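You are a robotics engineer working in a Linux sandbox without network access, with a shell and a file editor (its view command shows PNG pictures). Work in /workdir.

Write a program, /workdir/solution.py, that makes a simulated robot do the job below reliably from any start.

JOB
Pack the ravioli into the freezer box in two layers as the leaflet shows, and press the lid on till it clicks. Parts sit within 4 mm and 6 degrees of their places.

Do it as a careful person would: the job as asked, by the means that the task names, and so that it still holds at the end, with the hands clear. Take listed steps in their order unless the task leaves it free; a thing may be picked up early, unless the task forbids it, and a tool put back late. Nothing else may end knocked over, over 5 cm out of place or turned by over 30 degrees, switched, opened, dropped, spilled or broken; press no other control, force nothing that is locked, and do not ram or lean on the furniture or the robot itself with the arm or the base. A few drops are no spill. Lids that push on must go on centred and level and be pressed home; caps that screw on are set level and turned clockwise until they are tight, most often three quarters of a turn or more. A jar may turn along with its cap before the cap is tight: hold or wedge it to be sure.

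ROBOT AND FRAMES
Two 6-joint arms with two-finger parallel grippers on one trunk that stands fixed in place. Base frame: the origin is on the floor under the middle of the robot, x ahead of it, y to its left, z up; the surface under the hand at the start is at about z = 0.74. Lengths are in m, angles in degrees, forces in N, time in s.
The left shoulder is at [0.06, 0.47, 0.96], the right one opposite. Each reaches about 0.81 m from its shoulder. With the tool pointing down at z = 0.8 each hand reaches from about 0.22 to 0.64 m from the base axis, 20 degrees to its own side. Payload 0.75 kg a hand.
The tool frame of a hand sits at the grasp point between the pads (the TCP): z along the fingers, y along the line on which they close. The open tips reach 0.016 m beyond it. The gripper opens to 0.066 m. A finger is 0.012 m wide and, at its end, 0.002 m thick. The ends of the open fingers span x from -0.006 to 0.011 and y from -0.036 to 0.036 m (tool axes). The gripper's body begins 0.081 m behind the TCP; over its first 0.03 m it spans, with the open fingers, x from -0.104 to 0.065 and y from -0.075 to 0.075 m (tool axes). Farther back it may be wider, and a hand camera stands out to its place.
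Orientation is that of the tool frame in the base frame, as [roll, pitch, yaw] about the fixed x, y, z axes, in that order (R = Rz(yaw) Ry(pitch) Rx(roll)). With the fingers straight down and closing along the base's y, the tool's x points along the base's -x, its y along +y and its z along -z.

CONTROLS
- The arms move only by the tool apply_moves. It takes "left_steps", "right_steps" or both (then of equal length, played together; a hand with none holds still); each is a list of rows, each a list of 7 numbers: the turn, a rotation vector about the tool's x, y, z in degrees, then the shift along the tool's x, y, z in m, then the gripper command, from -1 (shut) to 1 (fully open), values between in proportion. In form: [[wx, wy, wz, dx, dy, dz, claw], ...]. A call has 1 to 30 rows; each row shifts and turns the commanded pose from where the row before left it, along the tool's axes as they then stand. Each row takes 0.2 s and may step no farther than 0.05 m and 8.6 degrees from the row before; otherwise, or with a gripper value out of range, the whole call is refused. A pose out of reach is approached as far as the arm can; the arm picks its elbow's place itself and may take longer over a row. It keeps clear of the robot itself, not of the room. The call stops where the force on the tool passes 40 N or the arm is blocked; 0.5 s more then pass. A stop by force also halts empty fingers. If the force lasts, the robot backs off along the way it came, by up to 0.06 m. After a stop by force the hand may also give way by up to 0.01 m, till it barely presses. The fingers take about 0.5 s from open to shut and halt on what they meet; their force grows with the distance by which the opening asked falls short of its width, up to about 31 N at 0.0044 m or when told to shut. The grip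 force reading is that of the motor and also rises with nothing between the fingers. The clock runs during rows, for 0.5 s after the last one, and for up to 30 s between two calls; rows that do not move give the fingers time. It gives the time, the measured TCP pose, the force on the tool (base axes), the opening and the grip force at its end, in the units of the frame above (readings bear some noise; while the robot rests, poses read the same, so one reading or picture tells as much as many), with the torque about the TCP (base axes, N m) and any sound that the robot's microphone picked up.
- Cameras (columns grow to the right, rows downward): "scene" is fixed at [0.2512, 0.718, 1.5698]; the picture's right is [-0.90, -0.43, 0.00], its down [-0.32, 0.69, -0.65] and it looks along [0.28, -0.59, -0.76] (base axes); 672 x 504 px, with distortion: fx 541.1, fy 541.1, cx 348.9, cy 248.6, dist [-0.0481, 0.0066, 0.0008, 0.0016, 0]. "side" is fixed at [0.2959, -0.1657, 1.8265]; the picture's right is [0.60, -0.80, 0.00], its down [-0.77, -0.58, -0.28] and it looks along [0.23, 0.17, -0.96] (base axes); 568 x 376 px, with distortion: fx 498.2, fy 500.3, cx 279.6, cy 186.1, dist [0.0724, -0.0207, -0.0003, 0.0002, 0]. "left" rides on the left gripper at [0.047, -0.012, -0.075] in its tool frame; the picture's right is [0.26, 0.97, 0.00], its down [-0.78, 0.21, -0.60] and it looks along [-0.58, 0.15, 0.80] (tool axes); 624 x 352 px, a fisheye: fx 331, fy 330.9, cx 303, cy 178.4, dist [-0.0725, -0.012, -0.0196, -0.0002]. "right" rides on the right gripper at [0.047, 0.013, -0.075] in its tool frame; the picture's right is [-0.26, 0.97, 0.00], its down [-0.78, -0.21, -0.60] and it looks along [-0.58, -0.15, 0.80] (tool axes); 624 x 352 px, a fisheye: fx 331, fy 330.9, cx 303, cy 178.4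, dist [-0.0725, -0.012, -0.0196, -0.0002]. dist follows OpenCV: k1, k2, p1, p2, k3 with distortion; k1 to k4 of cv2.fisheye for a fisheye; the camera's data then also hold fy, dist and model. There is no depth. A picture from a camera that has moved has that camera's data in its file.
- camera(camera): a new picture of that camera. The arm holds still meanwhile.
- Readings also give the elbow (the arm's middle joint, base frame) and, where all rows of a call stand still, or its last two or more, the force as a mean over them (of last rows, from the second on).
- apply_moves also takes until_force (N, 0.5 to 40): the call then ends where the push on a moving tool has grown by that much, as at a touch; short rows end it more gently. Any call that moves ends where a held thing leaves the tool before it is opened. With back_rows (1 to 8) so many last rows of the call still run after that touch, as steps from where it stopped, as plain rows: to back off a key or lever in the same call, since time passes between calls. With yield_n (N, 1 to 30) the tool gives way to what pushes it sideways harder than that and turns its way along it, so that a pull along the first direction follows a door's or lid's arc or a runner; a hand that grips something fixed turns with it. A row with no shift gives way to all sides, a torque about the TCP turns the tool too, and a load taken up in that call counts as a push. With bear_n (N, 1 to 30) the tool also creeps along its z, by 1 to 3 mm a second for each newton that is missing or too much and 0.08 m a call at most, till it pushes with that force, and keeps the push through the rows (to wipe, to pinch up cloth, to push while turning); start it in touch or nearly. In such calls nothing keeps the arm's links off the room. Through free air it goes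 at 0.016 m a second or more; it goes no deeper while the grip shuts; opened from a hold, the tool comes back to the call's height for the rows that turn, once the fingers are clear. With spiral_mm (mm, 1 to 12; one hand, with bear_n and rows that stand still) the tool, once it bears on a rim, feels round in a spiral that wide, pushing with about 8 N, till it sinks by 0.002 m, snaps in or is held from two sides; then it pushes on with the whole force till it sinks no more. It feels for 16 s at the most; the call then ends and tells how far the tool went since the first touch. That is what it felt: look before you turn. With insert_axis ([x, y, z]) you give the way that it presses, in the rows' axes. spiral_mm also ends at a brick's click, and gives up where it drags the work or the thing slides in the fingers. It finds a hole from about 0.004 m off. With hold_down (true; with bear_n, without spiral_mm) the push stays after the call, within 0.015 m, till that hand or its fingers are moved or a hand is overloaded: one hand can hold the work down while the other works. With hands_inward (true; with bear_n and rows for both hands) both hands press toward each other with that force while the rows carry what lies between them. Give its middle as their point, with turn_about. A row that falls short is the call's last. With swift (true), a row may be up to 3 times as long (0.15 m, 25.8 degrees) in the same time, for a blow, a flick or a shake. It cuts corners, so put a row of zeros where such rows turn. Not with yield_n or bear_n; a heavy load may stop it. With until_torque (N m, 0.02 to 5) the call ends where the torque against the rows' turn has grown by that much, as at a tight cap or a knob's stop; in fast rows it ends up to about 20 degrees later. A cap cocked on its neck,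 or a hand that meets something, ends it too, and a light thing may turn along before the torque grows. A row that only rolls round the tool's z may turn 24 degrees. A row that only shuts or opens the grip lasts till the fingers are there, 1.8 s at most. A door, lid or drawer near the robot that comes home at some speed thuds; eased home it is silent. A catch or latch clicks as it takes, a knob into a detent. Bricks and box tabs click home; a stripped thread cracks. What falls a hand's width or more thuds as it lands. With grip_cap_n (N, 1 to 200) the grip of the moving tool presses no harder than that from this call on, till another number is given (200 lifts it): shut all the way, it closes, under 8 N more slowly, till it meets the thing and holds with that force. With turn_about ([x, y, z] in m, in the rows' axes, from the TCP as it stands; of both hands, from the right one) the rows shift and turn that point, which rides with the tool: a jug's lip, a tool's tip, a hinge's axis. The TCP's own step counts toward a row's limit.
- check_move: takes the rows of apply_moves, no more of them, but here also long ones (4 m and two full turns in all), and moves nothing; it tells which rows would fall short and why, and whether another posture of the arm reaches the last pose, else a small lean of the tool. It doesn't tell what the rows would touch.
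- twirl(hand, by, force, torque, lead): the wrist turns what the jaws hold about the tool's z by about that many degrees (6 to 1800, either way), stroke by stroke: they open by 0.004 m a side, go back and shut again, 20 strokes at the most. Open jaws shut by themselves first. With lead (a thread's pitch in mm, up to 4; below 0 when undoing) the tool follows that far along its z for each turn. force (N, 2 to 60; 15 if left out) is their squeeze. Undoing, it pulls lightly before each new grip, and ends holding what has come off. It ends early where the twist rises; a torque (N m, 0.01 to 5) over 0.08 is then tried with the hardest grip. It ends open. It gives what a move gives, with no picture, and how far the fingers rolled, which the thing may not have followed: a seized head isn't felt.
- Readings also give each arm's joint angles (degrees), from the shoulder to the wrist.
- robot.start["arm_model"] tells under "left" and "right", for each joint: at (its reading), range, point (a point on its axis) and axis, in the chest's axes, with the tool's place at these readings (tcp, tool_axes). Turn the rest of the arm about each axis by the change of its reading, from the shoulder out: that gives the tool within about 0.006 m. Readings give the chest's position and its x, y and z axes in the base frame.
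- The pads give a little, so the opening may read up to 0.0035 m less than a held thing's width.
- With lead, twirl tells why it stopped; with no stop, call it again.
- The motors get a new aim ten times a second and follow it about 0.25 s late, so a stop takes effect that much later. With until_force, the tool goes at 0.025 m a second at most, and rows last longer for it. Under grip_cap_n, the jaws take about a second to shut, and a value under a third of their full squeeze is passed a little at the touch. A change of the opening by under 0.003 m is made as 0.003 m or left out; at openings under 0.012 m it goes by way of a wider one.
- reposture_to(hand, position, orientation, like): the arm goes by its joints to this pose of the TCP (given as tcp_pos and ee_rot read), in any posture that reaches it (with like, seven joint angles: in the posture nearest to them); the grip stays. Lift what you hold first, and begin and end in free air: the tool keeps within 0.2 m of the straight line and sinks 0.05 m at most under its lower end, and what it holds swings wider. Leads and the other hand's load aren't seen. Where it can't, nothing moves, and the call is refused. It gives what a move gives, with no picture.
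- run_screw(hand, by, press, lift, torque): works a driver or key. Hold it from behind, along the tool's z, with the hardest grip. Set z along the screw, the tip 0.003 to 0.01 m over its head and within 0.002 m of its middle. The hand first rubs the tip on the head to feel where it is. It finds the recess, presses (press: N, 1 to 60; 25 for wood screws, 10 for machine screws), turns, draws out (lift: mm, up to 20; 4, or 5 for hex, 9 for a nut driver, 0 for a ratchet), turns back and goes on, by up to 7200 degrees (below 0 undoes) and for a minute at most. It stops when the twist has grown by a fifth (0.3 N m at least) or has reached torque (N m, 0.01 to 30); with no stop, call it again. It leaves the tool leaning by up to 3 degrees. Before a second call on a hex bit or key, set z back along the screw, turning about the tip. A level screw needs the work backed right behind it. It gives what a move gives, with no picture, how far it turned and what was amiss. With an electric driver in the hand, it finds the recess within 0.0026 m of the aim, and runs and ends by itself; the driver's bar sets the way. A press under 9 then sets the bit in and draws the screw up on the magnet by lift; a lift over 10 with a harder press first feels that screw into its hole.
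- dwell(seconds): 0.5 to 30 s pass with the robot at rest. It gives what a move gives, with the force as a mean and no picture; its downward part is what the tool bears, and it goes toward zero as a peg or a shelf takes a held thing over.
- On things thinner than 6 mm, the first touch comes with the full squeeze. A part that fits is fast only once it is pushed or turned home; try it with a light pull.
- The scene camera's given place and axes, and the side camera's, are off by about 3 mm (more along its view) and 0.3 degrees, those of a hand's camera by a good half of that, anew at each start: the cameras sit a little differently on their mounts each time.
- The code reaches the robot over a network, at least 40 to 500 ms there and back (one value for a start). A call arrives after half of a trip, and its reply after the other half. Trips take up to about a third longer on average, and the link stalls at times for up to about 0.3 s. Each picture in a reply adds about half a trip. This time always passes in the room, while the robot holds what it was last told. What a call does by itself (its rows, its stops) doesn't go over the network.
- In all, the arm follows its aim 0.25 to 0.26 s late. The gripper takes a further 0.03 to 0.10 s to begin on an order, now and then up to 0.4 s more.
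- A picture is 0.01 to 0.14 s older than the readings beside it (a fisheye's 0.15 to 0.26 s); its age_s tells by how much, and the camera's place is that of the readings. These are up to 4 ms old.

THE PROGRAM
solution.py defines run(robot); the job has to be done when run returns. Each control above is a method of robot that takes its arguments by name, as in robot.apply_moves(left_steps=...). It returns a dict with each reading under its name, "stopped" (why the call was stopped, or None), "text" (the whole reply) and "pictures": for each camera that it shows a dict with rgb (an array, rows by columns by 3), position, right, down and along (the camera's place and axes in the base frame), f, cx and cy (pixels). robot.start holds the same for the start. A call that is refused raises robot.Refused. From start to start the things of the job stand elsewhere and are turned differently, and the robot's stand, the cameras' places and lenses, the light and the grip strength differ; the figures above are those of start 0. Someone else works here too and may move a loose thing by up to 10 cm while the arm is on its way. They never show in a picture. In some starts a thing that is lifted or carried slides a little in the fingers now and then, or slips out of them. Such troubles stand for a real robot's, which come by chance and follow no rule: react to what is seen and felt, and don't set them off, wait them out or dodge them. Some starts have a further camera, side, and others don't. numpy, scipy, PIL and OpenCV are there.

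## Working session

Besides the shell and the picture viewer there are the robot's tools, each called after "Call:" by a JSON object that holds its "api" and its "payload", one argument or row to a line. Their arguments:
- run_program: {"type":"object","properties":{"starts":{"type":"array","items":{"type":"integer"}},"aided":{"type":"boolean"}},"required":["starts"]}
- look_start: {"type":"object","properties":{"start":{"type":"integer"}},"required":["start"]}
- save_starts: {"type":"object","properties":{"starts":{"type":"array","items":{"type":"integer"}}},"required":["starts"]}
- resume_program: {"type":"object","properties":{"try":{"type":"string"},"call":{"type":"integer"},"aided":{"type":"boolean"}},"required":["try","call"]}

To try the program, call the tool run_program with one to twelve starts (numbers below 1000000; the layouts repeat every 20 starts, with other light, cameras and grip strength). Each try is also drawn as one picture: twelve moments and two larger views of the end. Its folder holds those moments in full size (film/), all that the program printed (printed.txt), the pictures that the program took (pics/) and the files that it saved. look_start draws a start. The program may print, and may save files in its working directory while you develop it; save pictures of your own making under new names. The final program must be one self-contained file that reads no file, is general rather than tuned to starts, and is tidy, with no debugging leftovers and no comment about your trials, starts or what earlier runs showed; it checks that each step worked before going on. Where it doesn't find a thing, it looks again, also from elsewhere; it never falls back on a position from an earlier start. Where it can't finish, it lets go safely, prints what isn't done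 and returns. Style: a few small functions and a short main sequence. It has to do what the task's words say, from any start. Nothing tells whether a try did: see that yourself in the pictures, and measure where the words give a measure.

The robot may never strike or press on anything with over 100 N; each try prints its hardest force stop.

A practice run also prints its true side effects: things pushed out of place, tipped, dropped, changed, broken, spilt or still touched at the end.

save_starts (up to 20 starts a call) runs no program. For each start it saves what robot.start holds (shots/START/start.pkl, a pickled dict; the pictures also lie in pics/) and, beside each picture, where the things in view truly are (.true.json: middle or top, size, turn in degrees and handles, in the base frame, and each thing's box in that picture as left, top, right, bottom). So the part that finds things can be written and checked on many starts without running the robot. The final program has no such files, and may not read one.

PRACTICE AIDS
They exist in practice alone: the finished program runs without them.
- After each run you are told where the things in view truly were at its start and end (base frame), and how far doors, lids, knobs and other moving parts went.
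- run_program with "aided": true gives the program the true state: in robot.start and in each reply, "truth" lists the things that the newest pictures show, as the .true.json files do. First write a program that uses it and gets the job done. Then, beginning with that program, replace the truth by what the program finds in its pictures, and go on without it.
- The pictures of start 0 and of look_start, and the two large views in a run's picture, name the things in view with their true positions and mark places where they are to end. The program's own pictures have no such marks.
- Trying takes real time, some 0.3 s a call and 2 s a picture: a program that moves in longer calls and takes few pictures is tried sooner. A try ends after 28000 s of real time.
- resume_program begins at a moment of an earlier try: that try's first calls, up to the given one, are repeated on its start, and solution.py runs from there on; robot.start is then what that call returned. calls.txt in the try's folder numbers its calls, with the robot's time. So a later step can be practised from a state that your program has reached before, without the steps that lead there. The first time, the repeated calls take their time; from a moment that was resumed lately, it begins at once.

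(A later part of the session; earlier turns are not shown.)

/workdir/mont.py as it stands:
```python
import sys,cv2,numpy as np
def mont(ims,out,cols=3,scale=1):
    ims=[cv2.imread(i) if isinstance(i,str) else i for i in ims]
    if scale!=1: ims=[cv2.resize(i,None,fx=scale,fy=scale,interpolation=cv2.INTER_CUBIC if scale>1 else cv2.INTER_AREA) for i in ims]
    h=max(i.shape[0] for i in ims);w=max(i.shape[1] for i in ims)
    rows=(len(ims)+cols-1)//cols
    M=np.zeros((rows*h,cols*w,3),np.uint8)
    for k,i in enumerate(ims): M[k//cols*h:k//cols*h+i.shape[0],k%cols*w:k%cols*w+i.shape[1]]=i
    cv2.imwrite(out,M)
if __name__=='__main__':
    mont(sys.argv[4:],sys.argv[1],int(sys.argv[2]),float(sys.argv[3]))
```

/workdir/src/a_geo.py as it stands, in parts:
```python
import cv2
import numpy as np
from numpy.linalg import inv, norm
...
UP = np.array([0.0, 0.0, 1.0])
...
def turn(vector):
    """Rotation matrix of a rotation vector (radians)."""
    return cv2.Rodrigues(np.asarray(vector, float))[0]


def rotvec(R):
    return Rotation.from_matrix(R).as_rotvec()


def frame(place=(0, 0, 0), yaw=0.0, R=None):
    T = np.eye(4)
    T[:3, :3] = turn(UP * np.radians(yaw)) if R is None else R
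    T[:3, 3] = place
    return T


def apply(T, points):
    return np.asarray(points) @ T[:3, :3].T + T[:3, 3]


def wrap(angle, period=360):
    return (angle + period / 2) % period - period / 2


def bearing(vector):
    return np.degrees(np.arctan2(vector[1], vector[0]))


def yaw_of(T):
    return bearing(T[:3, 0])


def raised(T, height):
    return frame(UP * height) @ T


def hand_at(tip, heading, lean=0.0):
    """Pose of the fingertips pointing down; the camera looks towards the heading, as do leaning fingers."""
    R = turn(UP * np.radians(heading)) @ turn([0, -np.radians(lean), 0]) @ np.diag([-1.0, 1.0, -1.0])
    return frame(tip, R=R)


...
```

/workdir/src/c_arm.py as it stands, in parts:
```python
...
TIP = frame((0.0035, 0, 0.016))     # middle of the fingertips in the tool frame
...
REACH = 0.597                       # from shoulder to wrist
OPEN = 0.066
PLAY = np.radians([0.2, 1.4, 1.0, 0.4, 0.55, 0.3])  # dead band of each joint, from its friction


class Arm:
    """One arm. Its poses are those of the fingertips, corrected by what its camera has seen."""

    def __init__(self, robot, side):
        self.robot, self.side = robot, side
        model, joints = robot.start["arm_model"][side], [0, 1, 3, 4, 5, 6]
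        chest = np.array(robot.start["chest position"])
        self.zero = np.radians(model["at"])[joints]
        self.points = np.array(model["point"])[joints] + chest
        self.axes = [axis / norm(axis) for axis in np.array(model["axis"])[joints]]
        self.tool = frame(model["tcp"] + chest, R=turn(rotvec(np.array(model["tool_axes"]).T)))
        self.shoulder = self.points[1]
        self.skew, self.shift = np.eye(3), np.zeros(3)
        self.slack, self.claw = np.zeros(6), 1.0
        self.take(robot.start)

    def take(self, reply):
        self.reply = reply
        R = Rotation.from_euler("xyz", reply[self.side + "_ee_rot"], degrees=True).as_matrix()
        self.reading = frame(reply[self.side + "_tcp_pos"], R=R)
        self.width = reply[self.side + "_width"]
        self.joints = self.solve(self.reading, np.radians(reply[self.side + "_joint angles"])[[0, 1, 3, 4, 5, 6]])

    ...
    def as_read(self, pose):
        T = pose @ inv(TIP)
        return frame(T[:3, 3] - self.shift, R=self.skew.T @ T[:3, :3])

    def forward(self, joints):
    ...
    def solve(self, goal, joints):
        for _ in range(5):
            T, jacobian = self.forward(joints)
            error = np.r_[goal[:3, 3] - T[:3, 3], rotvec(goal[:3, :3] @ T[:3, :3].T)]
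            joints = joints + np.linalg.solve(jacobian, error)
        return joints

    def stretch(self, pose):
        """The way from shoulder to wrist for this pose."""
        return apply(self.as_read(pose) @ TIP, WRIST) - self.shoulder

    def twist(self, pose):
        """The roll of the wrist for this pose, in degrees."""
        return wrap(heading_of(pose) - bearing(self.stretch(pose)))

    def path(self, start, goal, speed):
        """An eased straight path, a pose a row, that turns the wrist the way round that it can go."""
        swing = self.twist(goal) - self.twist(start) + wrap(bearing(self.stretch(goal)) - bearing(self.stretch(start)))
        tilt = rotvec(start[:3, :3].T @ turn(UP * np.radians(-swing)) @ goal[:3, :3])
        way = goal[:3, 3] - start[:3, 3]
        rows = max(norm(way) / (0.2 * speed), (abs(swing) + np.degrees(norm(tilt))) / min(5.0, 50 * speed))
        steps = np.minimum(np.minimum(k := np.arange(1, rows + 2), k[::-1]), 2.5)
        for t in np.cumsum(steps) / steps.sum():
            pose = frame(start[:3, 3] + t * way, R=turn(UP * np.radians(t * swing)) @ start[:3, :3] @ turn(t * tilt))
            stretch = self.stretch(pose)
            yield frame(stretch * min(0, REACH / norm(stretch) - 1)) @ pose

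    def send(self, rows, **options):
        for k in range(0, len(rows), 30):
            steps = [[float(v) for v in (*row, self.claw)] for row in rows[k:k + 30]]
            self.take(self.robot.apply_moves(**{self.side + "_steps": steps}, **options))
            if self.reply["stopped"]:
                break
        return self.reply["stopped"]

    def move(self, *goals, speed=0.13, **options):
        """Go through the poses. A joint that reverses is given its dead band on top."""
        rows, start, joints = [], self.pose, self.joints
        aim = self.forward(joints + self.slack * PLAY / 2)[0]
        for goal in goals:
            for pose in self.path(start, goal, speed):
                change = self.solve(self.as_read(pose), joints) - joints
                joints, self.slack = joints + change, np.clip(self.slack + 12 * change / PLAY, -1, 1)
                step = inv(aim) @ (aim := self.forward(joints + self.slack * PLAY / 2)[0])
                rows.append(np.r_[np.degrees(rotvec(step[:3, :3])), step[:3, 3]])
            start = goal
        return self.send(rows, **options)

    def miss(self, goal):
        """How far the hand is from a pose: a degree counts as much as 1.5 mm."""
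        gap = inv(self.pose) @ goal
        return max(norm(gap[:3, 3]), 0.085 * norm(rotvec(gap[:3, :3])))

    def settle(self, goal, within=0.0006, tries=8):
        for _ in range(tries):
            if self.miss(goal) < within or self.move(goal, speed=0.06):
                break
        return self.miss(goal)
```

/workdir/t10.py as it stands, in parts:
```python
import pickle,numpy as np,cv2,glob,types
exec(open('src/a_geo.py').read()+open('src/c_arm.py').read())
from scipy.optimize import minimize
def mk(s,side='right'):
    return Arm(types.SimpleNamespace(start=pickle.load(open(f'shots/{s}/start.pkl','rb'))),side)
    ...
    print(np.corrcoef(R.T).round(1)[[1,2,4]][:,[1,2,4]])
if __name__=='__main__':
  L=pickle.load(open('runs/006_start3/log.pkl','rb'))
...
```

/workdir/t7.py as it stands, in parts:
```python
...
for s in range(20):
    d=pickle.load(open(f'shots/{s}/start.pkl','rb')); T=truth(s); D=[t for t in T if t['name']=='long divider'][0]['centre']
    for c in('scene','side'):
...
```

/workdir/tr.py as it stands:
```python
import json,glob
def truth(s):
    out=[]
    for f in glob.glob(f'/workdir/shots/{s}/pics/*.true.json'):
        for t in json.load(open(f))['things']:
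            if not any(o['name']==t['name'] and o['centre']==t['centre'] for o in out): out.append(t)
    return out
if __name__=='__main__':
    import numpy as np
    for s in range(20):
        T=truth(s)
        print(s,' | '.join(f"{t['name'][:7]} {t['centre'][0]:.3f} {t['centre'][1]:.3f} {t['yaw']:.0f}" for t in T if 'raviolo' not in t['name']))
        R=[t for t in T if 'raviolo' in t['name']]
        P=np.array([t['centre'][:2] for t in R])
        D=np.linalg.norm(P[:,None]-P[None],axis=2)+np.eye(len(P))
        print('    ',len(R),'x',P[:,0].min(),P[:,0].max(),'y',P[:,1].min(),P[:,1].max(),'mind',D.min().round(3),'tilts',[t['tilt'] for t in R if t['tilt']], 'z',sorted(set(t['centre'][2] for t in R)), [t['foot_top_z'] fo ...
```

```bash
cd /workdir; cat > t11.py <<'E'
from t10 import *
a=mk(3); rng=np.random.default_rng(0)
Js=[a.forward(a.solve(hand_at([x,-0.36,0.83],45,-17),a.joints))[1] for x in(0.45,0.58)]
W0=np.radians([0.2,1.8,1.1,0.48,0.62,0.35])
def sim(scale,gain,thr,mid,tol=0.001,N=600):
    n_it=[];fin=[];desc=[]
    for t in range(N):
        J=Js[t%2];Ji=inv(J); W=W0*rng.uniform(0.85,1.15,6); P=W0*scale; nz=np.zeros(6)
        sg=np.r_[[0.0008]*3,[0.0026]*3]
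        slack=rng.choice([-1.,1.],6); q=Ji@(sg*rng.normal(0,2,6)); nz=rng.normal(0,1,6); cmd=q+slack*W/2-Ji@(sg*nz)
        for it in range(7):
            e=J@q
            if max(norm(e[:3]),0.085*norm(e[3:]))<tol: break
            ch=-gain*q
            s2=np.clip(slack*(1-mid)+ch/(thr*W0+np.radians(0.0)),-1,1)
            cmd=cmd+ch+(s2-slack)*P/2; slack=s2; nz=0.5*nz+0.866*rng.normal(0,1,6)
            c=cmd+Ji@(sg*nz); q=np.clip(q,c-W/2,c+W/2)
        n_it.append(it);fin.append(norm((J@q)[:3]))
    return np.mean(n_it),np.mean(fin)*1000,np.percentile(fin,95)*1000
R=[]
for scale in(0.5,0.7,0.85,1):
  for gain in(0.4,0.7,1):
    for thr in(0.04,0.1,0.25):
      for mid in(0,0.3):
        R.append((*np.round(sim(scale,gain,thr,mid,0.0012),2),scale,gain,thr,mid))
for r in sorted(R,key=lambda r:r[1])[:12]: print(*r)
print(sim(0.8,1,0.08,0,0.0012))
E
python3 t11.py
```

```text
2.63 0.87 1.2 0.85 0.7 0.04 0.3
2.4 0.89 1.19 1 0.7 0.04 0.3
2.63 0.9 1.2 0.85 0.7 0.04 0
2.42 0.9 1.21 1 0.7 0.04 0
2.56 0.91 1.38 0.85 0.7 0.1 0.3
2.47 0.94 1.38 0.85 1 0.04 0.3
2.52 0.95 1.51 0.85 1 0.04 0
2.41 0.95 1.33 0.85 1 0.1 0.3
3.04 0.95 1.72 1 0.4 0.04 0
2.93 0.95 1.51 1 0.4 0.04 0.3
2.43 0.96 1.94 1 1 0.04 0.3
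2.75 0.97 1.73 1 0.7 0.1 0.3
(np.float64(2.796666666666667), np.float64(0.9989744532741937), np.float64(1.9424802717657377))
```

```bash
cd /workdir/src; cat > b_vis.py <<'E'
# ---------------------------------------------------------------- shapes of the things (mm)

TABLE_Z, BOARD_Z = 0.740, 0.752


def slab(length, width, levels, radius=0.0, at=(0, 0)):
    """Corners of a block with rounded upright edges; levels lists (height, inset)."""
    angle = np.radians(np.add.outer([0, 90, 180, 270], [0, 30, 60, 90]).ravel())
    signs = np.repeat([[1, 1], [-1, 1], [-1, -1], [1, -1]], 4, axis=0)
    rings = []
    for z, inset in levels:
        r = max(radius - inset, 0)
        ring = signs * (np.array([length, width]) / 2 - inset - r) + r * np.c_[np.cos(angle), np.sin(angle)]
        rings.append(np.c_[ring + at, np.full(16, z)])
    return np.unique(np.vstack(rings).round(6), axis=0) / 1000


def turned(*profile):
    """Points of a round body; the profile lists (radius, height)."""
    angle = np.linspace(0, 2 * np.pi, 32, endpoint=False)
    return np.vstack([np.c_[r * np.cos(angle), r * np.sin(angle), np.full(32, z)] for r, z in profile]) / 1000


class Shape:
    """A thing as convex parts of one colour. Its frame is at the middle of its foot, x along its length."""

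    def __init__(self, name, colour, *parts):
        self.name, self.colour, self.parts = name, colour, parts
        self.size = np.ptp(np.vstack(parts), axis=0)


BOARD = Shape("board", "wood", slab(880, 320, [(-12, 0), (0, 0)], 10))
BOX = Shape("box", "white", slab(192, 132, [(0, 0), (54, 0)], 6))
SHELF = Shape("shelf", "white", slab(183, 123, [(0, 0), (12, 0)], 3), slab(60, 4, [(0, 0), (26, 0)]))
LID = Shape("lid", "blue", slab(199, 139, [(0, 0), (7, 0), (9, 1), (10, 3)], 7), slab(70, 14, [(10, 0), (25, 0)], 2))
LONG = Shape("long divider", "blue", slab(184, 3, [(0, 0), (22, 0)]))
SHORT = Shape("short divider", "blue", slab(124, 3, [(0, 0), (22, 0)]))
RAVIOLI = {colour: Shape(colour + " raviolo", colour, turned((22.3, 0), (22.3, 2)),
                         turned((16.7, 2), (16.7, 9), (15.6, 12), (13, 14.8), (8, 16.6), (1, 17)))
           for colour in ("orange", "pink", "green")}


def silhouette(points, eye):
    """Corners of a convex part's outline as seen from the eye, and the outward normals of its sides."""
    rays = (points - eye) / norm(points - eye, axis=1, keepdims=True)
    ahead = rays.mean(0) / norm(rays.mean(0))
    flat = rays @ np.linalg.svd(ahead[None])[2][1:].T / np.maximum(rays @ ahead, 0.02)[:, None]
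    corners = points[cv2.convexHull(flat.astype(np.float32), returnPoints=False)[:, 0]]
    normals = np.cross(corners - eye, np.roll(corners, -1, 0) - eye)
    normals /= norm(normals, axis=1, keepdims=True) + 1e-15
    return corners, normals * -np.sign((normals @ ahead).sum())


def outline(shape, pose, eye, spacing):
    """Evenly spaced points on the thing's outline, with their outward normals."""
    hulls, found = [silhouette(apply(pose, part), eye) for part in shape.parts], []
    for corners, normals in hulls:
        sides = np.roll(corners, -1, 0) - corners
        run = np.r_[0, np.cumsum(norm(sides, axis=1) + 1e-12)]
        along = np.arange(spacing / 2, run[-1], spacing)
        k = np.searchsorted(run, along) - 1
        points = corners[k] + sides[k] * ((along - run[k]) / np.diff(run)[k])[:, None]
        free = np.ones(len(points), bool)
        for other, planes in hulls:
            free &= other is corners or ((points - eye) @ planes.T).max(1) > 0.0008
        found.append(np.c_[points, normals[k]][free])
    return np.hsplit(np.vstack(found), 2)


# ---------------------------------------------------------------- seeing

CUES = {"wood": (1, 0, -1), "white": (-1, 0, 1), "blue": (-0.6, 0, 0.6),
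        "orange": (0.7, 0, -0.7), "pink": (0.5, -0.8, 0.3), "green": (-0.7, 1.1, -0.4)}  # weights of log r, g, b


def camera_pose(picture):
    return frame(picture["position"], R=turn(rotvec(np.array([picture[k] for k in ("right", "down", "along")]).T)))


class View:
    """A picture and the pose that it was taken from. The robot's own dark parts count as unseen."""

    def __init__(self, picture, pose=None):
        self.picture, self.pose = picture, camera_pose(picture) if pose is None else pose
        self.rgb = cv2.GaussianBlur(picture["rgb"].astype(np.float32), (0, 0), 0.8)
        self.log = np.log(self.rgb + 12)
        bright = self.rgb.max(2)
        white = np.median(self.log[self.rgb.min(2) >= np.percentile(self.rgb.min(2), 90)], axis=0)
        self.log -= white
        dark = (bright < 0.36 * np.percentile(bright, 90)) & (np.ptp(self.log, axis=2) < 0.4)
        self.dark = cv2.morphologyEx(dark.astype(np.uint8), cv2.MORPH_OPEN, np.ones((7, 7), np.uint8))
        self.unseen = cv2.dilate(self.dark, np.ones((7, 7), np.uint8)) > 0

    @property
    def eye(self):
        return self.pose[:3, 3]

    def project(self, points):
        x, y, z = np.moveaxis((points - self.eye) @ self.pose[:3, :3], -1, 0)
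        pic, r = self.picture, np.hypot(x, y) + 1e-12
        angle, d = np.arctan2(r, z), pic["dist"]
        if pic["model"] == "fisheye":
            k = angle * np.polyval([*d[::-1], 1], np.minimum(angle, 1.15) ** 2) / r
        else:
            plain = np.tan(np.minimum(angle, 1.0))
            k = plain * np.polyval([d[1], d[0], 1], plain ** 2) / r
        return np.stack([x * k * pic["f"] + pic["cx"], y * k * pic["fy"] + pic["cy"]], -1)

    def sample(self, colour, pixels):
        """How much of a colour there is at these pixels; nan where they are unseen."""
        cue = np.where(self.unseen, np.nan, self.log @ CUES[colour]).astype(np.float32)
        return cv2.remap(cue, pixels.astype(np.float32), None, cv2.INTER_LINEAR, borderValue=np.nan)


def candidates(view, shape, around, span, turns=range(0, 180, 6), cell=0.004):
    """Level poses within the span (x, y) of a pose, best first, where the outline has colour contrast."""
    half, rim = np.ceil(np.array(span) / cell).astype(int), int(norm(shape.size) / 2 / cell) + 4
    grid = np.stack(np.meshgrid(*[np.arange(-n - rim, n + rim + 1, 0.5) * cell for n in half], [0], indexing="ij"), -1)
    layers, scores = {}, []

    def window(height, offset):
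        if height not in layers:
            layers[height] = cv2.pyrDown(view.sample(shape.colour, view.project(apply(around, grid[:, :, 0] + UP * height))))
        i, j = np.round(offset[:2] / cell).astype(int) + rim
        return layers[height][i:i + 2 * half[0] + 1, j:j + 2 * half[1] + 1]

    for yaw in turns:
        points, normals = outline(shape, frame(yaw=yaw), apply(inv(around), view.eye), norm(shape.size) / 24)
        steps = normals * 1.2 * cell / norm(normals[:, :2], axis=1, keepdims=True)
        contrast = np.array([window(z, p - step) - window(z, p + step)
                             for p, step, z in zip(points, steps, np.round(points[:, 2] / 0.006) * 0.006)])
        seen = np.isfinite(contrast).sum(0)
        scores.append(np.nansum(np.clip(contrast, -0.1, 0.25), 0) / (0.25 * (seen + 0.3 * len(points))))
    scores = np.array(scores)
    while scores.max() > 0.15:
        k, i, j = np.unravel_index(scores.argmax(), scores.shape)
        yield around @ frame([*(([i, j] - half) * cell), 0], turns[k])
        scores[max(k - 3, 0):k + 4, max(i - 6, 0):i + 7, max(j - 6, 0):j + 7] = 0


def edges(view, shape, pose, reach):
    """Outline points, their normals in the picture, and the edge strength at offsets along these normals."""
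    points, normals = outline(shape, pose, view.eye, min(0.004, norm(shape.size) / 40))
    pixels = view.project(points)
    tangents = view.project(points + 1e-4 * np.cross(normals, points - view.eye)) - pixels
    across = tangents[:, ::-1] * (1, -1) / norm(tangents, axis=1, keepdims=True)
    across *= np.sign(((view.project(points + 1e-4 * normals) - pixels) * across).sum(1))[:, None]
    offsets = np.arange(-reach - 1, reach + 1.1, 0.5)
    values = view.sample(shape.colour, pixels[:, None] + offsets[:, None] * across[:, None])
    drop = values[:, :-4] - values[:, 4:]
    strength = np.maximum(np.nan_to_num(drop) - 0.04, 0) ** 2
    strength /= strength.max(1, keepdims=True) + 0.005
    return points, across, offsets[2:-2], strength, np.isfinite(drop[:, 2 * reach])


def fit(view, shape, guess, spread, pivot=None, widths=(12, 8, 5, 3, 2, 1.5)):
    """Draw the outline onto the picture's edges. Gives the pose and the share of the outline that agrees.

    spread: how far the guess may be off in x, y, z (m), in tilt about the pivot and in yaw (degrees).
    """
    pivot = guess[:3, 3] if pivot is None else pivot

    def posed(change):
        tilt = frame(pivot + change[:3], R=turn([*change[3:5], 0])) @ frame(-pivot)
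        return tilt @ guess @ frame(R=turn(UP * change[5]))

    prior = 1 / np.r_[spread[:3], np.radians([spread[3], spread[3], spread[4]])] ** 2
    change = np.zeros(6)
    for width in widths:
        pose = posed(change)
        points, across, offsets, strength, seen = edges(view, shape, pose, int(2 * width + 1))
        moved = [view.project(apply(posed(change + nudge) @ inv(pose), points)) for nudge in np.eye(6) * 1e-5]
        slopes = ((np.array(moved) - view.project(points)) * across).sum(2).T / 1e-5
        step = np.zeros(6)
        for _ in range(4):
            pull = strength * np.exp(-0.5 * ((offsets - (slopes @ step)[:, None]) / width) ** 2)
            gaps, best = pull @ offsets / (pull.sum(1) + 1e-9), pull.max(1)
            weights = best / (best + 0.15) / (4 + width ** 2)
            step = np.linalg.solve(slopes.T * weights @ slopes + np.diag(prior), slopes.T * weights @ gaps - prior * change)
        change = change + step
    agree = seen & (best > 0.3) & (abs(gaps - slopes @ step) < 1.2)
    DEBUG(view, shape, points, agree, seen)
    return posed(change), agree.sum() / (seen.sum() + 0.1 * len(seen))


E
cat > ../off.py <<'E'
import pickle,types,glob,time,sys
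INFO=[]
def DEBUG(view,shape,points,agree,seen): INFO.append((view,shape,points,agree,seen,view.project(points)))
exec(''.join(open(f'/workdir/src/{f}.py').read() for f in ('a_geo','b_vis','c_arm')))
from mont import mont
from tr import truth
def start(s): return pickle.load(open(f'/workdir/shots/{s}/start.pkl','rb'))
def draw(view,infos,s=1):
    im=cv2.resize(view.picture['rgb'][:,:,::-1],None,fx=s,fy=s,interpolation=cv2.INTER_CUBIC)
    for _,_,P,A,S,uv in infos:
        for p,g,v in zip(uv,A,S):
            cv2.circle(im,tuple(np.round(((p+0.5)*s-0.5)*4).astype(int).clip(-99999,99999).tolist()),4,(0,255,0) if g else (0,0,255) if v else (255,0,255),-1,cv2.LINE_AA,2)
    return im[::-1,::-1].copy() if view.picture['model']=='fisheye' else im
def show(T): return f"{(T[:3,3]*1000).round(1)} tilt {np.degrees(np.cross(UP,T[:3,2]))[:2].round(1)} yaw {yaw_of(T):.1f}"
E
cd ..; cat > t12.py <<'E'
from off import *
import itertools
ims=[]
for s in range(20):
    st=start(s); D=[t for t in truth(s) if t['name']=='long divider'][0]['centre']
    out=f'{s:2d}'
    for cam in('scene','side'):
        v=View(st['pictures'][cam]); t=time.time()
        R=[fit(v,BOARD,g,(0.02,0.02,0.004,0.3,3),widths=(8,5,3,2,1.5))+(INFO[-1],) for g in itertools.islice(candidates(v,BOARD,frame((0.47,0,BOARD_Z),90),(0.3,0.2),range(-21,22,3),0.008),3)]
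        if not R: out+=' none'; continue
        T,sc,inf=max(R,key=lambda r:r[1])
        out+=f' | {cam} {((T[:3,3]-D-[0.125,0,-0.011])*1000).round(0)} yaw {yaw_of(T):.1f} sc {sc:.2f} {[round(float(r[1]),2) for r in R]} {time.time()-t:.1f}s'
        if cam=='scene': ims.append(draw(v,[inf]))
    print(out)
mont(ims,'v/a.png',5,0.56)
E
python3 t12.py
```

```text
 0 | scene [-8. -4.  2.] yaw 89.8 sc 0.74 [0.64, 0.74, 0.55] 0.1s | side [ 0.  3. -1.] yaw 90.1 sc 0.81 [0.81, 0.52, 0.6] 0.1s
 1 | scene [ 6. -6. -0.] yaw 90.0 sc 0.74 [0.74, 0.5, 0.62] 0.1s | side [-4.  3. -2.] yaw 89.7 sc 0.72 [0.72, 0.47, 0.72] 0.1s
 2 | scene [-9. -5. -1.] yaw 89.3 sc 0.87 [0.87, 0.61, 0.61] 0.1s | side [ 3. -1.  0.] yaw 89.8 sc 0.74 [0.74, 0.59, 0.54] 0.1s
 3 | scene [-0. -6. -1.] yaw 90.0 sc 0.70 [0.7, 0.5, 0.6] 0.1s | side [-3.  0. -1.] yaw 90.0 sc 0.66 [0.66, 0.18, 0.48] 0.1s
 4 | scene [-2.  2. -3.] yaw 89.9 sc 0.78 [0.78, 0.54, 0.56] 0.1s | side [-3.  3.  0.] yaw 89.8 sc 0.66 [0.66, 0.14, 0.13] 0.1s
 5 | scene [ 4. -1. -5.] yaw 89.9 sc 0.87 [0.87, 0.2, 0.18] 0.1s | side [ 3. -2. -1.] yaw 90.1 sc 0.81 [0.81, 0.62, 0.57] 0.1s
 6 | scene [ 3. -1.  1.] yaw 89.6 sc 0.77 [0.77, 0.51, 0.57] 0.1s | side [-3. -6. -1.] yaw 89.6 sc 0.88 [0.88, 0.46, 0.88] 0.1s
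 7 | scene [ 8. -3.  2.] yaw 90.6 sc 0.91 [0.91, 0.7, 0.71] 0.1s | side [-1.  6. -2.] yaw 90.5 sc 0.80 [0.8, 0.53, 0.23] 0.1s
 8 | scene [-3.  4. -7.] yaw 90.1 sc 0.84 [0.84, 0.57, 0.84] 0.1s | side [3. 5. 1.] yaw 90.1 sc 0.77 [0.77, 0.54, 0.77] 0.1s
 9 | scene [-4. -0. -0.] yaw 89.9 sc 0.88 [0.88, 0.63, 0.61] 0.1s | side [-0.  2. -3.] yaw 90.0 sc 0.78 [0.78, 0.62, 0.54] 0.1s
10 | scene [ 2. -9.  4.] yaw 89.5 sc 0.81 [0.81, 0.59, 0.59] 0.1s | side [ 3.  2. -0.] yaw 89.3 sc 0.74 [0.74, 0.45, 0.27] 0.1s
11 | scene [-1.  0. -3.] yaw 90.0 sc 0.65 [0.65, 0.45, 0.45] 0.1s | side [-0.  4.  2.] yaw 90.4 sc 0.74 [0.74, 0.74, 0.5] 0.1s
12 | scene [ 2. -3. -2.] yaw 89.8 sc 0.68 [0.68, 0.55, 0.55] 0.1s | side [-2. -3. -2.] yaw 90.0 sc 0.89 [0.89, 0.52, 0.89] 0.1s
13 | scene [ 1. -6. -2.] yaw 89.9 sc 0.83 [0.83, 0.59, 0.59] 0.1s | side [ 2. -5.  1.] yaw 90.1 sc 0.84 [0.84, 0.57, 0.58] 0.1s
14 | scene [ 1. -4. -1.] yaw 89.9 sc 0.89 [0.89, 0.58, 0.77] 0.1s | side [ 2. -1. -2.] yaw 89.9 sc 0.76 [0.76, 0.52, 0.53] 0.1s
15 | scene [-2. -3. -6.] yaw 90.0 sc 0.71 [0.71, 0.58, 0.59] 0.1s | side [-1. -5.  0.] yaw 90.0 sc 0.80 [0.8, 0.21, 0.53] 0.1s
16 | scene [-5. -1. -3.] yaw 90.2 sc 0.80 [0.8, 0.63, 0.71] 0.1s | side [ 4. -1.  4.] yaw 89.8 sc 0.87 [0.87, 0.52, 0.66] 0.1s
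17 | scene [5. 1. 4.] yaw 90.1 sc 0.82 [0.82, 0.64, 0.64] 0.1s | side [ 1. -1. -1.] yaw 90.2 sc 0.72 [0.72, 0.45, 0.44] 0.1s
18 | scene [ 3. -9. -2.] yaw 89.8 sc 0.71 [0.71, 0.49, 0.49] 0.1s | side [ 2.  3. -0.] yaw 90.0 sc 0.77 [0.77, 0.55, 0.49] 0.1s
19 | scene [19. -9. -0.] yaw 90.1 sc 0.74 [0.74, 0.74, 0.41] 0.1s | side [-1.  4. -2.] yaw 90.0 sc 0.80 [0.8, 0.2, 0.8] 0.1s
```

```bash
cd /workdir/src; python3 - <<'E'
s=open('c_arm.py').read()
s=s.replace("PLAY = np.radians([0.2, 1.4, 1.0, 0.4, 0.55, 0.3])","PLAY = np.radians([0.18, 1.6, 1.0, 0.42, 0.55, 0.3])")
s=s.replace('''        self.take(robot.start)
''','''        self.take(robot.start)
        self.mount, self.mount_errors = inv(self.reading) @ camera_pose(robot.start["pictures"][side]), []
''')
s=s.replace("def move(self, *goals, speed=0.13, **options):","def move(self, *goals, speed=0.13, gain=1.0, **options):")
s=s.replace("change = self.solve(self.as_read(pose), joints) - joints\n","change = gain * (self.solve(self.as_read(pose), joints) - joints)\n")
s=s.replace("12 * change / PLAY","22 * change / PLAY")
s=s.replace('''steps = np.minimum(np.minimum(k := np.arange(1, rows + 2), k[::-1]), 2.5)''','''count = np.arange(1, rows + (1.6 if rows > 1 else 1.01))
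        steps = np.minimum(np.minimum(count, count[::-1]), 2.5)''')
s=s[:s.index("    def settle(")]+'''    def settle(self, goal, within=0.0013, tries=6):
        for _ in range(tries):
            if self.miss(goal) < within or self.move(goal, gain=0.7):
                break

    def grip(self, opening, **options):
        self.claw = 2 * opening / OPEN - 1
        return self.send(np.zeros((2, 6)), **options)

    def view(self):
        picture = self.robot.camera(camera=self.side)["pictures"][self.side]
        self.reading = camera_pose(picture) @ inv(self.mount)
        view = View(picture, self.mount)
        if self.width > OPEN - 0.001:
            self.mount_errors += mount_error(view, self.width)
        error = np.median(self.mount_errors, axis=0) if self.mount_errors else np.zeros(3)
        view.pose = self.pose @ inv(TIP) @ frame(error) @ self.mount
        return view

    def level(self, view, seen, height, yaw=None):
        """Correct the hand's pose by a thing that is known to stand level at this height (and yaw)."""
        tool = self.pose @ inv(TIP)
        R = turn(UP * np.radians(0 if yaw is None else wrap(yaw - yaw_of(seen), 180))) @ turn(np.cross(seen[:3, 2], UP))
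        fix = frame(tool[:3, 3], R=R) @ frame(-tool[:3, 3])
        lift = height - (fix @ seen)[2, 3]
        self.skew, self.shift, view.pose = R @ self.skew, self.shift + UP * lift, raised(fix, lift) @ view.pose
        return frame((raised(fix, lift) @ seen)[:3, 3], yaw_of(fix @ seen))


def mount_error(view, width):
    """Where the camera truly sits, from the open fingertips in a view given in the tool frame; [] if unclear."""
    bright, rows, gaps = view.rgb.max(2), [], []
    for side in (-1, 1):
        corner = np.array([0.0085, side * width / 2, 0.016])
        pixel = view.project(corner)
        outward = view.project(corner + np.array([3, -side * 3, 10]) * 1e-4) - pixel
        patch = cv2.getRectSubPix(bright, (45, 45), tuple(pixel))
        dark, light = np.percentile(patch, [5, 50])
        spots = np.argwhere(patch < dark + 0.35 * (light - dark))[:, ::-1] - 22
        if light < 2 * dark or not len(spots):
            return []
        gaps.append(spots[np.argsort(spots @ outward)[-3:]].mean(0) + 0.7 * outward / norm(outward))
        rows.append((view.project(corner - np.eye(3) * 1e-4) - pixel).T / 1e-4)
    error, rest = np.linalg.lstsq(np.vstack(rows), np.hstack(gaps), rcond=None)[:2]
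    return [error] if rest[0] < 6 and norm(error) < 0.007 else []


'''
open('c_arm.py','w').write(s)
E
cd ..; cat > t13.py <<'E'
from off import *
for s in range(20):
    st=start(s); out=f'{s:2d}'
    for side in('left','right'):
        a=Arm(types.SimpleNamespace(start=st),side)
        out+=' '+str((np.array(mount_error(View(st['pictures'][side],a.mount),a.width))*1000).round(1))
    print(out)
for r,s in(('004_start0',0),('004_start12',12)):
    L=pickle.load(open(f'runs/{r}/log.pkl','rb')); A={h:Arm(types.SimpleNamespace(start=start(s)),h) for h in('left','right')}
    E=[(c,mount_error(View(p['pictures'][c],A[c].mount),l[c+'_width'])) for c,l,p in L]
    for h in A:
        e=np.array([x[0] for c,x in E if c==h and x])*1000; print(r,h,len(e),sum(c==h for c,x in E),np.median(e,0).round(2),e.std(0).round(2))
E
python3 t13.py
```

```text
 0 [[ 2.7 -2.5  0.4]] []
 1 [] []
 2 [[-1.   1.2 -0.3]] []
 3 [[-0.  -0.7 -1.3]] [[-2.8  0.7  2.1]]
 4 [[-0.3  1.2  2.9]] [[ 1.5  1.2 -0.2]]
 5 [[ 3.3 -0.8 -1.3]] [[-0.7  2.1 -0.7]]
 6 [[-0.1 -1.   0.2]] [[-2.   1.1  2.3]]
 7 [[1.7 2.3 0.1]] []
 8 [[-1.9  0.2 -1.1]] [[ 1.1  0.2 -1.2]]
 9 [[-0.3 -0.8  0.6]] [[-1.3 -0.9  4.4]]
10 [] []
11 [[-0.2 -0.5  1.7]] [[ 0.8 -1.2 -1.3]]
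12 [[-0.7 -2.1 -0.5]] [[ 1.1  1.9 -2.6]]
13 [[0.2 0.7 0.9]] [[-0.2  0.5  2.6]]
14 [[-1.7  0.2  3.4]] [[-0.4 -2.1  2. ]]
15 [] []
16 [[0.9 0.9 1.6]] [[-1.3  0.2  3.6]]
17 [[-0.5 -0.1 -0.6]] [[-2.2  0.5  2.5]]
18 [[ 2.8 -0.1 -0.2]] []
19 [] [[ 1.3  0.8 -2.7]]
004_start0 left 5 5 [ 2.84 -2.72 -0.02] [0.08 0.09 0.25]
004_start0 right 16 17 [-0.14 -1.82 -0.74] [0.13 0.04 0.23]
004_start12 left 5 5 [-0.45 -2.32 -0.94] [0.06 0.09 0.18]
004_start12 right 14 17 [ 1.15  2.   -2.76] [0.12 0.1  0.21]
```

```bash
cd /workdir; df -h . | tail -1; ls runs/004_start0 runs/004_start0/pics | head -24; du -sh runs/004_start0; head -5 runs/004_start0/calls.txt | cut -c1-200; free -g | head -2
```

```text
/dev/vda        252G  1.6G   80G   2% /
runs/004_start0:
calls.txt
film
film.png
fr.pkl
log.pkl
pics
printed.txt
solution.py

runs/004_start0/pics:
000_left.json
000_left.png
000_right.json
000_right.png
000_scene.json
000_scene.png
000_side.json
000_side.png
003_right.json
003_right.png
006_right.json
006_right.png
008_right.json
25M	runs/004_start0
1 2.0 s apply_moves
2 5.0 s apply_moves
3 5.1 s camera
4 7.2 s apply_moves
5 7.3 s camera
               total        used        free      shared  buff/cache   available
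Mem:               3           0           3           0           0           3
```

```bash
cd /workdir/src; python3 - <<'E'
s=open('b_vis.py').read()
s=s.replace("    DEBUG(view, shape, points, agree, seen)\n","")
s=s.replace('slab(880, 320,','slab(320, 880,')
open('b_vis.py','w').write(s)
s=open('a_geo.py').read()
s=s.replace("import cv2\n","from itertools import islice, product\n\nimport cv2\n")
open('a_geo.py','w').write(s)
s=open('c_arm.py').read()
s=s.replace('''    def path(self''','''    def strain(self, *poses):
        """0 where the poses are easy for the arm, over 1 where one of them is beyond it."""
        return max(max((norm(self.stretch(pose)) - REACH + 0.05) / 0.045, (abs(self.twist(pose)) - 130) / 31, 0)
                   for pose in poses)

    def path(self''')
s=s.replace('''    def miss(self''','''    def travel(self, goal, **options):
        """Go to a pose, over the top of everything unless it is close by."""
        ends = [self.pose, goal]
        if norm((goal - self.pose)[:2, 3]) < 0.025 and abs(self.twist(goal) - self.twist(self.pose)) < 20:
            ends = []
        return self.move(*[raised(T, CLEAR_Z - T[2, 3]) for T in ends if T[2, 3] < CLEAR_Z], goal, **options)

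    def miss(self''')
s=s.replace("OPEN = 0.066\n","OPEN = 0.066\nCLEAR_Z = 0.855                     # fingertips this high pass over everything on the board\n")
s=s.replace("def __init__(self, robot, side):\n        self.robot, self.side = robot, side","def __init__(self, robot, side, board):\n        self.robot, self.side, self.board = robot, side, board")
open('c_arm.py','w').write(s)
E
cat > d_skill.py <<'E'
# ---------------------------------------------------------------- finding and taking things

class Trouble(Exception):
    """A step could not be done."""


def best_fit(view, shape, guesses, spread, pivot=None, count=3):
    fits = [fit(view, shape, guess, spread, pivot) for guess in islice(guesses, count)]
    return max(fits, key=lambda found: found[1], default=(None, 0))


def find_board(robot):
    for name in ("scene", "side", "left", "right"):
        if name in robot.start["pictures"]:
            view = View(robot.start["pictures"][name])
            guesses = candidates(view, BOARD, frame((0.47, 0, BOARD_Z)), (0.2, 0.3), range(-21, 22, 3), 0.008)
            pose, share = best_fit(view, BOARD, guesses, (0.02, 0.02, 0.004, 0.3 if name in "scene side" else 3, 3))
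            if share > 0.5:
                return frame((*pose[:2, 3], BOARD_Z), yaw_of(pose))
    raise Trouble("the board was not found")


def ground(arm, pose):
    """Height of the surface under a pose."""
    return BOARD_Z if (abs(apply(inv(arm.board), pose[:3, 3])) < BOARD.size / 2)[:2].all() else TABLE_Z


def survey(arm, place, swing=0, distance=0.17):
    """Look at a place from high up, and set the hand's pose right by the edges of the board."""
    heading = bearing(place[:3, 3] - arm.shoulder) + swing
    sight = hand_at((0, 0, 0), heading, -5)
    arm.travel(frame(place[:3, 3] - distance * sight[:3, :3] @ (-0.42, 0, 0.9)) @ sight)
    view = arm.view()
    seen, share = fit(view, BOARD, arm.board, (0.008, 0.008, 0.003, 3, 3), arm.pose[:3, 3], (32, 20, 12, 8, 5, 3, 2, 1.5))
    if share > 0.4:
        arm.board = arm.level(view, seen, BOARD_Z, yaw_of(arm.board))
    return view


def find(arm, shape, near, wanted=lambda pose: True):
    """Search for a thing around a pose, from several sides if need be."""
    for swing, distance in ((0, 0.17), (50, 0.2), (-50, 0.2), (20, 0.28), (-20, 0.28)):
        view = survey(arm, near, swing, distance)
        guesses = filter(wanted, candidates(view, shape, frame(near[:3, 3]), (0.2, 0.2)))
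        pose, share = best_fit(view, shape, guesses, (0.01, 0.01, 0.003, 1, 6), arm.pose[:3, 3])
        if share > 0.6 and wanted(pose):
            return arm.level(view, pose, ground(arm, pose))
    raise Trouble(f"the {shape.name} was not found")


def look_at(arm, shape, pose, doubt=0.004):
    """Measure anew a thing that stands about at this pose; None if it is not there."""
    view = arm.view()
    seen, share = fit(view, shape, pose, (doubt, doubt, 0.002, 1, 3), arm.pose[:3, 3], (20, 12, 8, 5, 3, 2, 1.5))
    return arm.level(view, seen, pose[2, 3]) if share > 0.4 else None


def pick(arm, shape, pose, grasp, force=31):
    """Close in on a thing, looking twice on the way, and grip it. Gives its pose in the hand, or None."""
    arm.grip(OPEN)
    for height in (0.06, 0.02):
        arm.travel(raised(pose @ grasp, height))
        if (pose := look_at(arm, shape, pose)) is None:
            return None
    arm.move(pose @ grasp, speed=0.04)
    arm.settle(pose @ grasp)
    arm.grip(0, grip_cap_n=force)
    return inv(arm.pose) @ pose


def easiest(arm, options):
    """Of (cost, poses, choice) options, the choice that is cheap and whose poses the arm reaches well."""
    scored = [(cost + (strain := arm.strain(*poses)) ** 2 + 100 * max(strain - 1, 0), strain, choice)
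              for cost, poses, choice in options]
    return min(scored, key=lambda entry: entry[0])[1:]


def rib_grasps(height, offsets=(0,), leans=range(-15, 26, 5)):
    """Costs and poses of the hand on an upright rib along the x of a thing."""
    return [(abs(lean) / 20 + abs(offset) / 0.02, hand_at((offset, 0, height), heading, lean))
            for offset, heading, lean in product(offsets, (0, 180), leans)]


E
cat > ../dev.py <<'E'


# ======================= dev wrapper
import pickle as _pk, time as _time, traceback as _tb
class _Dev:
    n=0; truth=None; log=[]; k=0; pic_call=0; clock=0
def show(T): return "None" if T is None else f"{(T[:3,3]*1000).round(1)} t{np.degrees(np.cross(UP,T[:3,2]))[:2].round(1)} y{yaw_of(T):.1f}"
def _agree(view,shape,pose):
    P,ac,off,st,seen=edges(view,shape,pose,3); return view.project(P),(st[:,4:9].max(1)>0.3),seen
_fit=fit
def fit(view,shape,guess,spread,pivot=None,*a,**k):
    T,sc=_fit(view,shape,guess,spread,pivot,*a,**k)[:2]
    _Dev.log.append(dict(call=_Dev.pic_call,cam={k:v for k,v in view.picture.items() if k!='rgb'},pose=view.pose.copy(),shape=shape.name,guess=guess,spread=spread,pivot=pivot,a=a,k=k,T=T,sc=sc,truth=_Dev.truth))
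    print(f"   fit#{_Dev.pic_call} {shape.name} {show(T)} sc {sc:.2f} d{((T-guess)[:3,3]*1000).round(1)}")
    return T,sc
class _Proxy:
    def __init__(s,r): s._r=r; s.start=r.start; s.Refused=r.Refused; _Dev.truth=r.start.get('truth')
    def __getattr__(s,name):
        f=getattr(s._r,name)
        def call(*a,**k):
            r=f(*a,**k); _Dev.n+=1; _Dev.clock=r.get('clock',_Dev.clock)
            if name=='camera': _Dev.pic_call=_Dev.n; _Dev.truth=r.get('truth')
            if r.get('stopped'): print(f"   !! call {_Dev.n} stopped: {r['stopped']}")
            for key in r:
                if 'sound' in key or 'heard' in key: print(f"   !! call {_Dev.n} {key}: {r[key]}")
            return r
        return call
_level=Arm.level
def _lv(s,view,seen,h,yaw=None):
    T=_level(s,view,seen,h,yaw); print(f"     level {s.side} skew {np.degrees(rotvec(s.skew)).round(1)} dz {s.shift[2]*1000:.1f} -> {show(T)}"); return T
Arm.level=_lv
_grip=Arm.grip
def _gr(s,w,**k):
    r=_grip(s,w,**k); print(f"   grip#{_Dev.n} {s.side} {w} {k} -> w {s.width} F {s.reply[s.side+'_gripper_force']} at {show(s.pose)}"); return r
Arm.grip=_gr
def tell(*names):
    for t in _Dev.truth or []:
        if any(n in t['name'] for n in names): print('   TRUE',t['name'],t['centre'],t['yaw'],'tilt',t['tilt'])
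_run=run
def run(robot):
    try: _run(_Proxy(robot))
    except Exception: print(_tb.format_exc())
    finally: _pk.dump(_Dev.log,open('log.pkl','wb')); print('END calls',_Dev.n,'clock',_Dev.clock)
E
cat > ../e.py <<'E'
def run(robot):
    board=find_board(robot); print(show(board))
    L,R=Arm(robot,'left',board),Arm(robot,'right',board)
    survey(L,board@frame((0,0.3,0)))
    lid=find(R,LID,R.board@frame((0.02,-0.25,0)))
    for k in range(2):
        rest=R.board@frame((-0.03,-0.545,TABLE_Z-BOARD_Z))
        st,(g,goal)=easiest(R,[(c,[lid@g,(t:=rest@frame(yaw=y))@g],(g,t)) for c,g in rib_grasps(0.014) for y in(0,180)])
        print(st,show(g))
        held=pick(R,LID,lid,g)
        if held is not None: break
        lid=find(R,LID,lid)
    print('held',show(held@frame()),show(inv(g)))
    R.move(raised(R.pose,0.04)); v=R.view(); T,sc=fit(v,LID,R.pose@held,(0.003,0.003,0.003,3,2),R.pose[:3,3])
    R.travel(raised(goal@g,0.02)); R.move(goal@g,speed=0.04); R.grip(0.04); R.move(raised(R.pose,0.05)); R.grip(OPEN)
    box=find(R,BOX,R.board@frame((0.04,0,0))); tell('box')
    work=R.board@frame((0.072,-0.338,0),90)
    opts=[]
    for wall,half,off in((0,0.065,0.06),(180,0.065,0.06),(90,0.095,0.035),(270,0.095,0.035)):
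        for c,g in rib_grasps(0.034,(-off,-off/2,0,off/2,off)):
            g=frame(yaw=wall)@frame((0,half,0))@g
            for y in(0,180):
                t=work@frame(yaw=y); opts.append((c*0.3+abs(wrap(yaw_of(t)-yaw_of(box)))/180,[raised(box@g,0.02),t@g],(g,t)))
    st,(g,goal)=easiest(R,opts); print(st,show(g),g[:3,2])
    held=pick(R,BOX,box,g); tell('box')
    R.move(raised(R.pose,0.04),speed=0.04); v=R.view(); T,sc=fit(v,BOX,R.pose@held,(0.003,0.003,0.003,6,2),R.pose[:3,3]); tell('box')
    print(R.reply['right_force'])
    R.move(raised(goal@g,0.04),speed=0.08);  v=R.view(); T,sc=fit(v,BOX,R.pose@held,(0.003,0.003,0.003,6,2),R.pose[:3,3]); tell('box')
    R.move(goal@g,speed=0.04); R.grip(0.04); R.move(raised(R.pose,0.05)); R.grip(OPEN)
    box=find(R,BOX,work); tell('box')
    for hd,ln,at in((-135,-17,(1,1)),(135,-17,(1,-1)),(-45,-17,(-1,1)),(45,-17,(-1,-1)),(45,20,(1,1)),(90,0,(0,0)),(90,-15,(0,0)),(0,0,(0,.5))):
        R.travel(hand_at(box[:3,3]+[at[0]*0.032,at[1]*0.062,0.075],hd,ln)); print(hd,ln,'strain',R.strain(R.pose),R.miss(hand_at(box[:3,3]+[at[0]*0.032,at[1]*0.062,0.075],hd,ln)))
        b=look_at(R,BOX,box)
        if b is not None: box=b
    find(R,SHELF,R.board@frame((-0.06,-0.25,0))); tell('shelf')
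    find(R,LONG,R.board@frame((-0.1,0,0))); tell('divider')
E
cat > ../mk.sh <<'E'
#!/bin/sh
cd /workdir; cat src/a_geo.py src/b_vis.py src/c_arm.py src/d_skill.py "$@" dev.py > solution.py; python3 -m py_compile solution.py
E
chmod +x ../mk.sh; ../mk.sh e.py
cat > ../ov.py <<'E'
"""ov.py RUN call call ...: overlay of the logged fits"""
from off import *
SH={s.name:s for s in list(globals().values())+list(RAVIOLI.values()) if isinstance(s,Shape)}
def rundir(r): return sorted(glob.glob(f'/workdir/runs/{r}*'))[-1]
def load(run):
    return pickle.load(open(rundir(run)+'/log.pkl','rb'))
def picfile(run,call):
    f=sorted(glob.glob(f'{rundir(run)}/pics/{call:03d}_*.png')); return ([x for x in f if 'scene' in x] or f)[0] if call==0 else f[0]
def view_of(run,e): return View(dict(e['cam'],rgb=cv2.imread(picfile(run,e['call']))[:,:,::-1].copy()),e['pose'])
def info(v,shape,T):
    P,ac,off,st,seen=edges(v,shape,T,3); return (v,shape,P,st[:,4:9].max(1)>0.3,seen,v.project(P))
if __name__=='__main__':
    run=sys.argv[1]; L=load(run); ims=[]; calls=[a for a in sys.argv[2:] if not a.startswith('x')]; sc=float(([a[1:] for a in sys.argv[2:] if a.startswith('x')] or [1])[0])
    allc=sorted(int(f.split('/')[-1].split('_')[0]) for f in glob.glob(rundir(run)+'/pics/*.png')); sel=[]
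    for c in calls: lo,hi=(c.split('-')*2)[:2] if '-' in c else (c,c); sel+=[x for x in sorted(set(allc)) if int(lo)<=x<=int(hi)]
    for c in sel:
        E=[e for e in L if e['call']==c]
        if not E: im=cv2.imread(picfile(run,c)); im=im[::-1,::-1].copy() if im.shape[0]==352 else im; im=cv2.resize(im,None,fx=max(sc,1),fy=max(sc,1))
        else:
            best={}
            for e in E:
                key=e['shape'] if 'raviolo' not in e['shape'] else len(best)
                if key not in best or e['sc']>best[key]['sc']: best[key]=e
            im=draw(view_of(run,E[0]),[info(view_of(run,e),SH[e['shape']],e['T']) for e in best.values()],max(sc,1))
        cv2.putText(im,str(c),(4,18),0,0.6,(0,255,255),2); ims.append(im)
    mont(ims,'/workdir/v/a.png',min(len(ims),max(1,int(3.05/sc))),min(sc,1))
E
```

```text
(no output)
```

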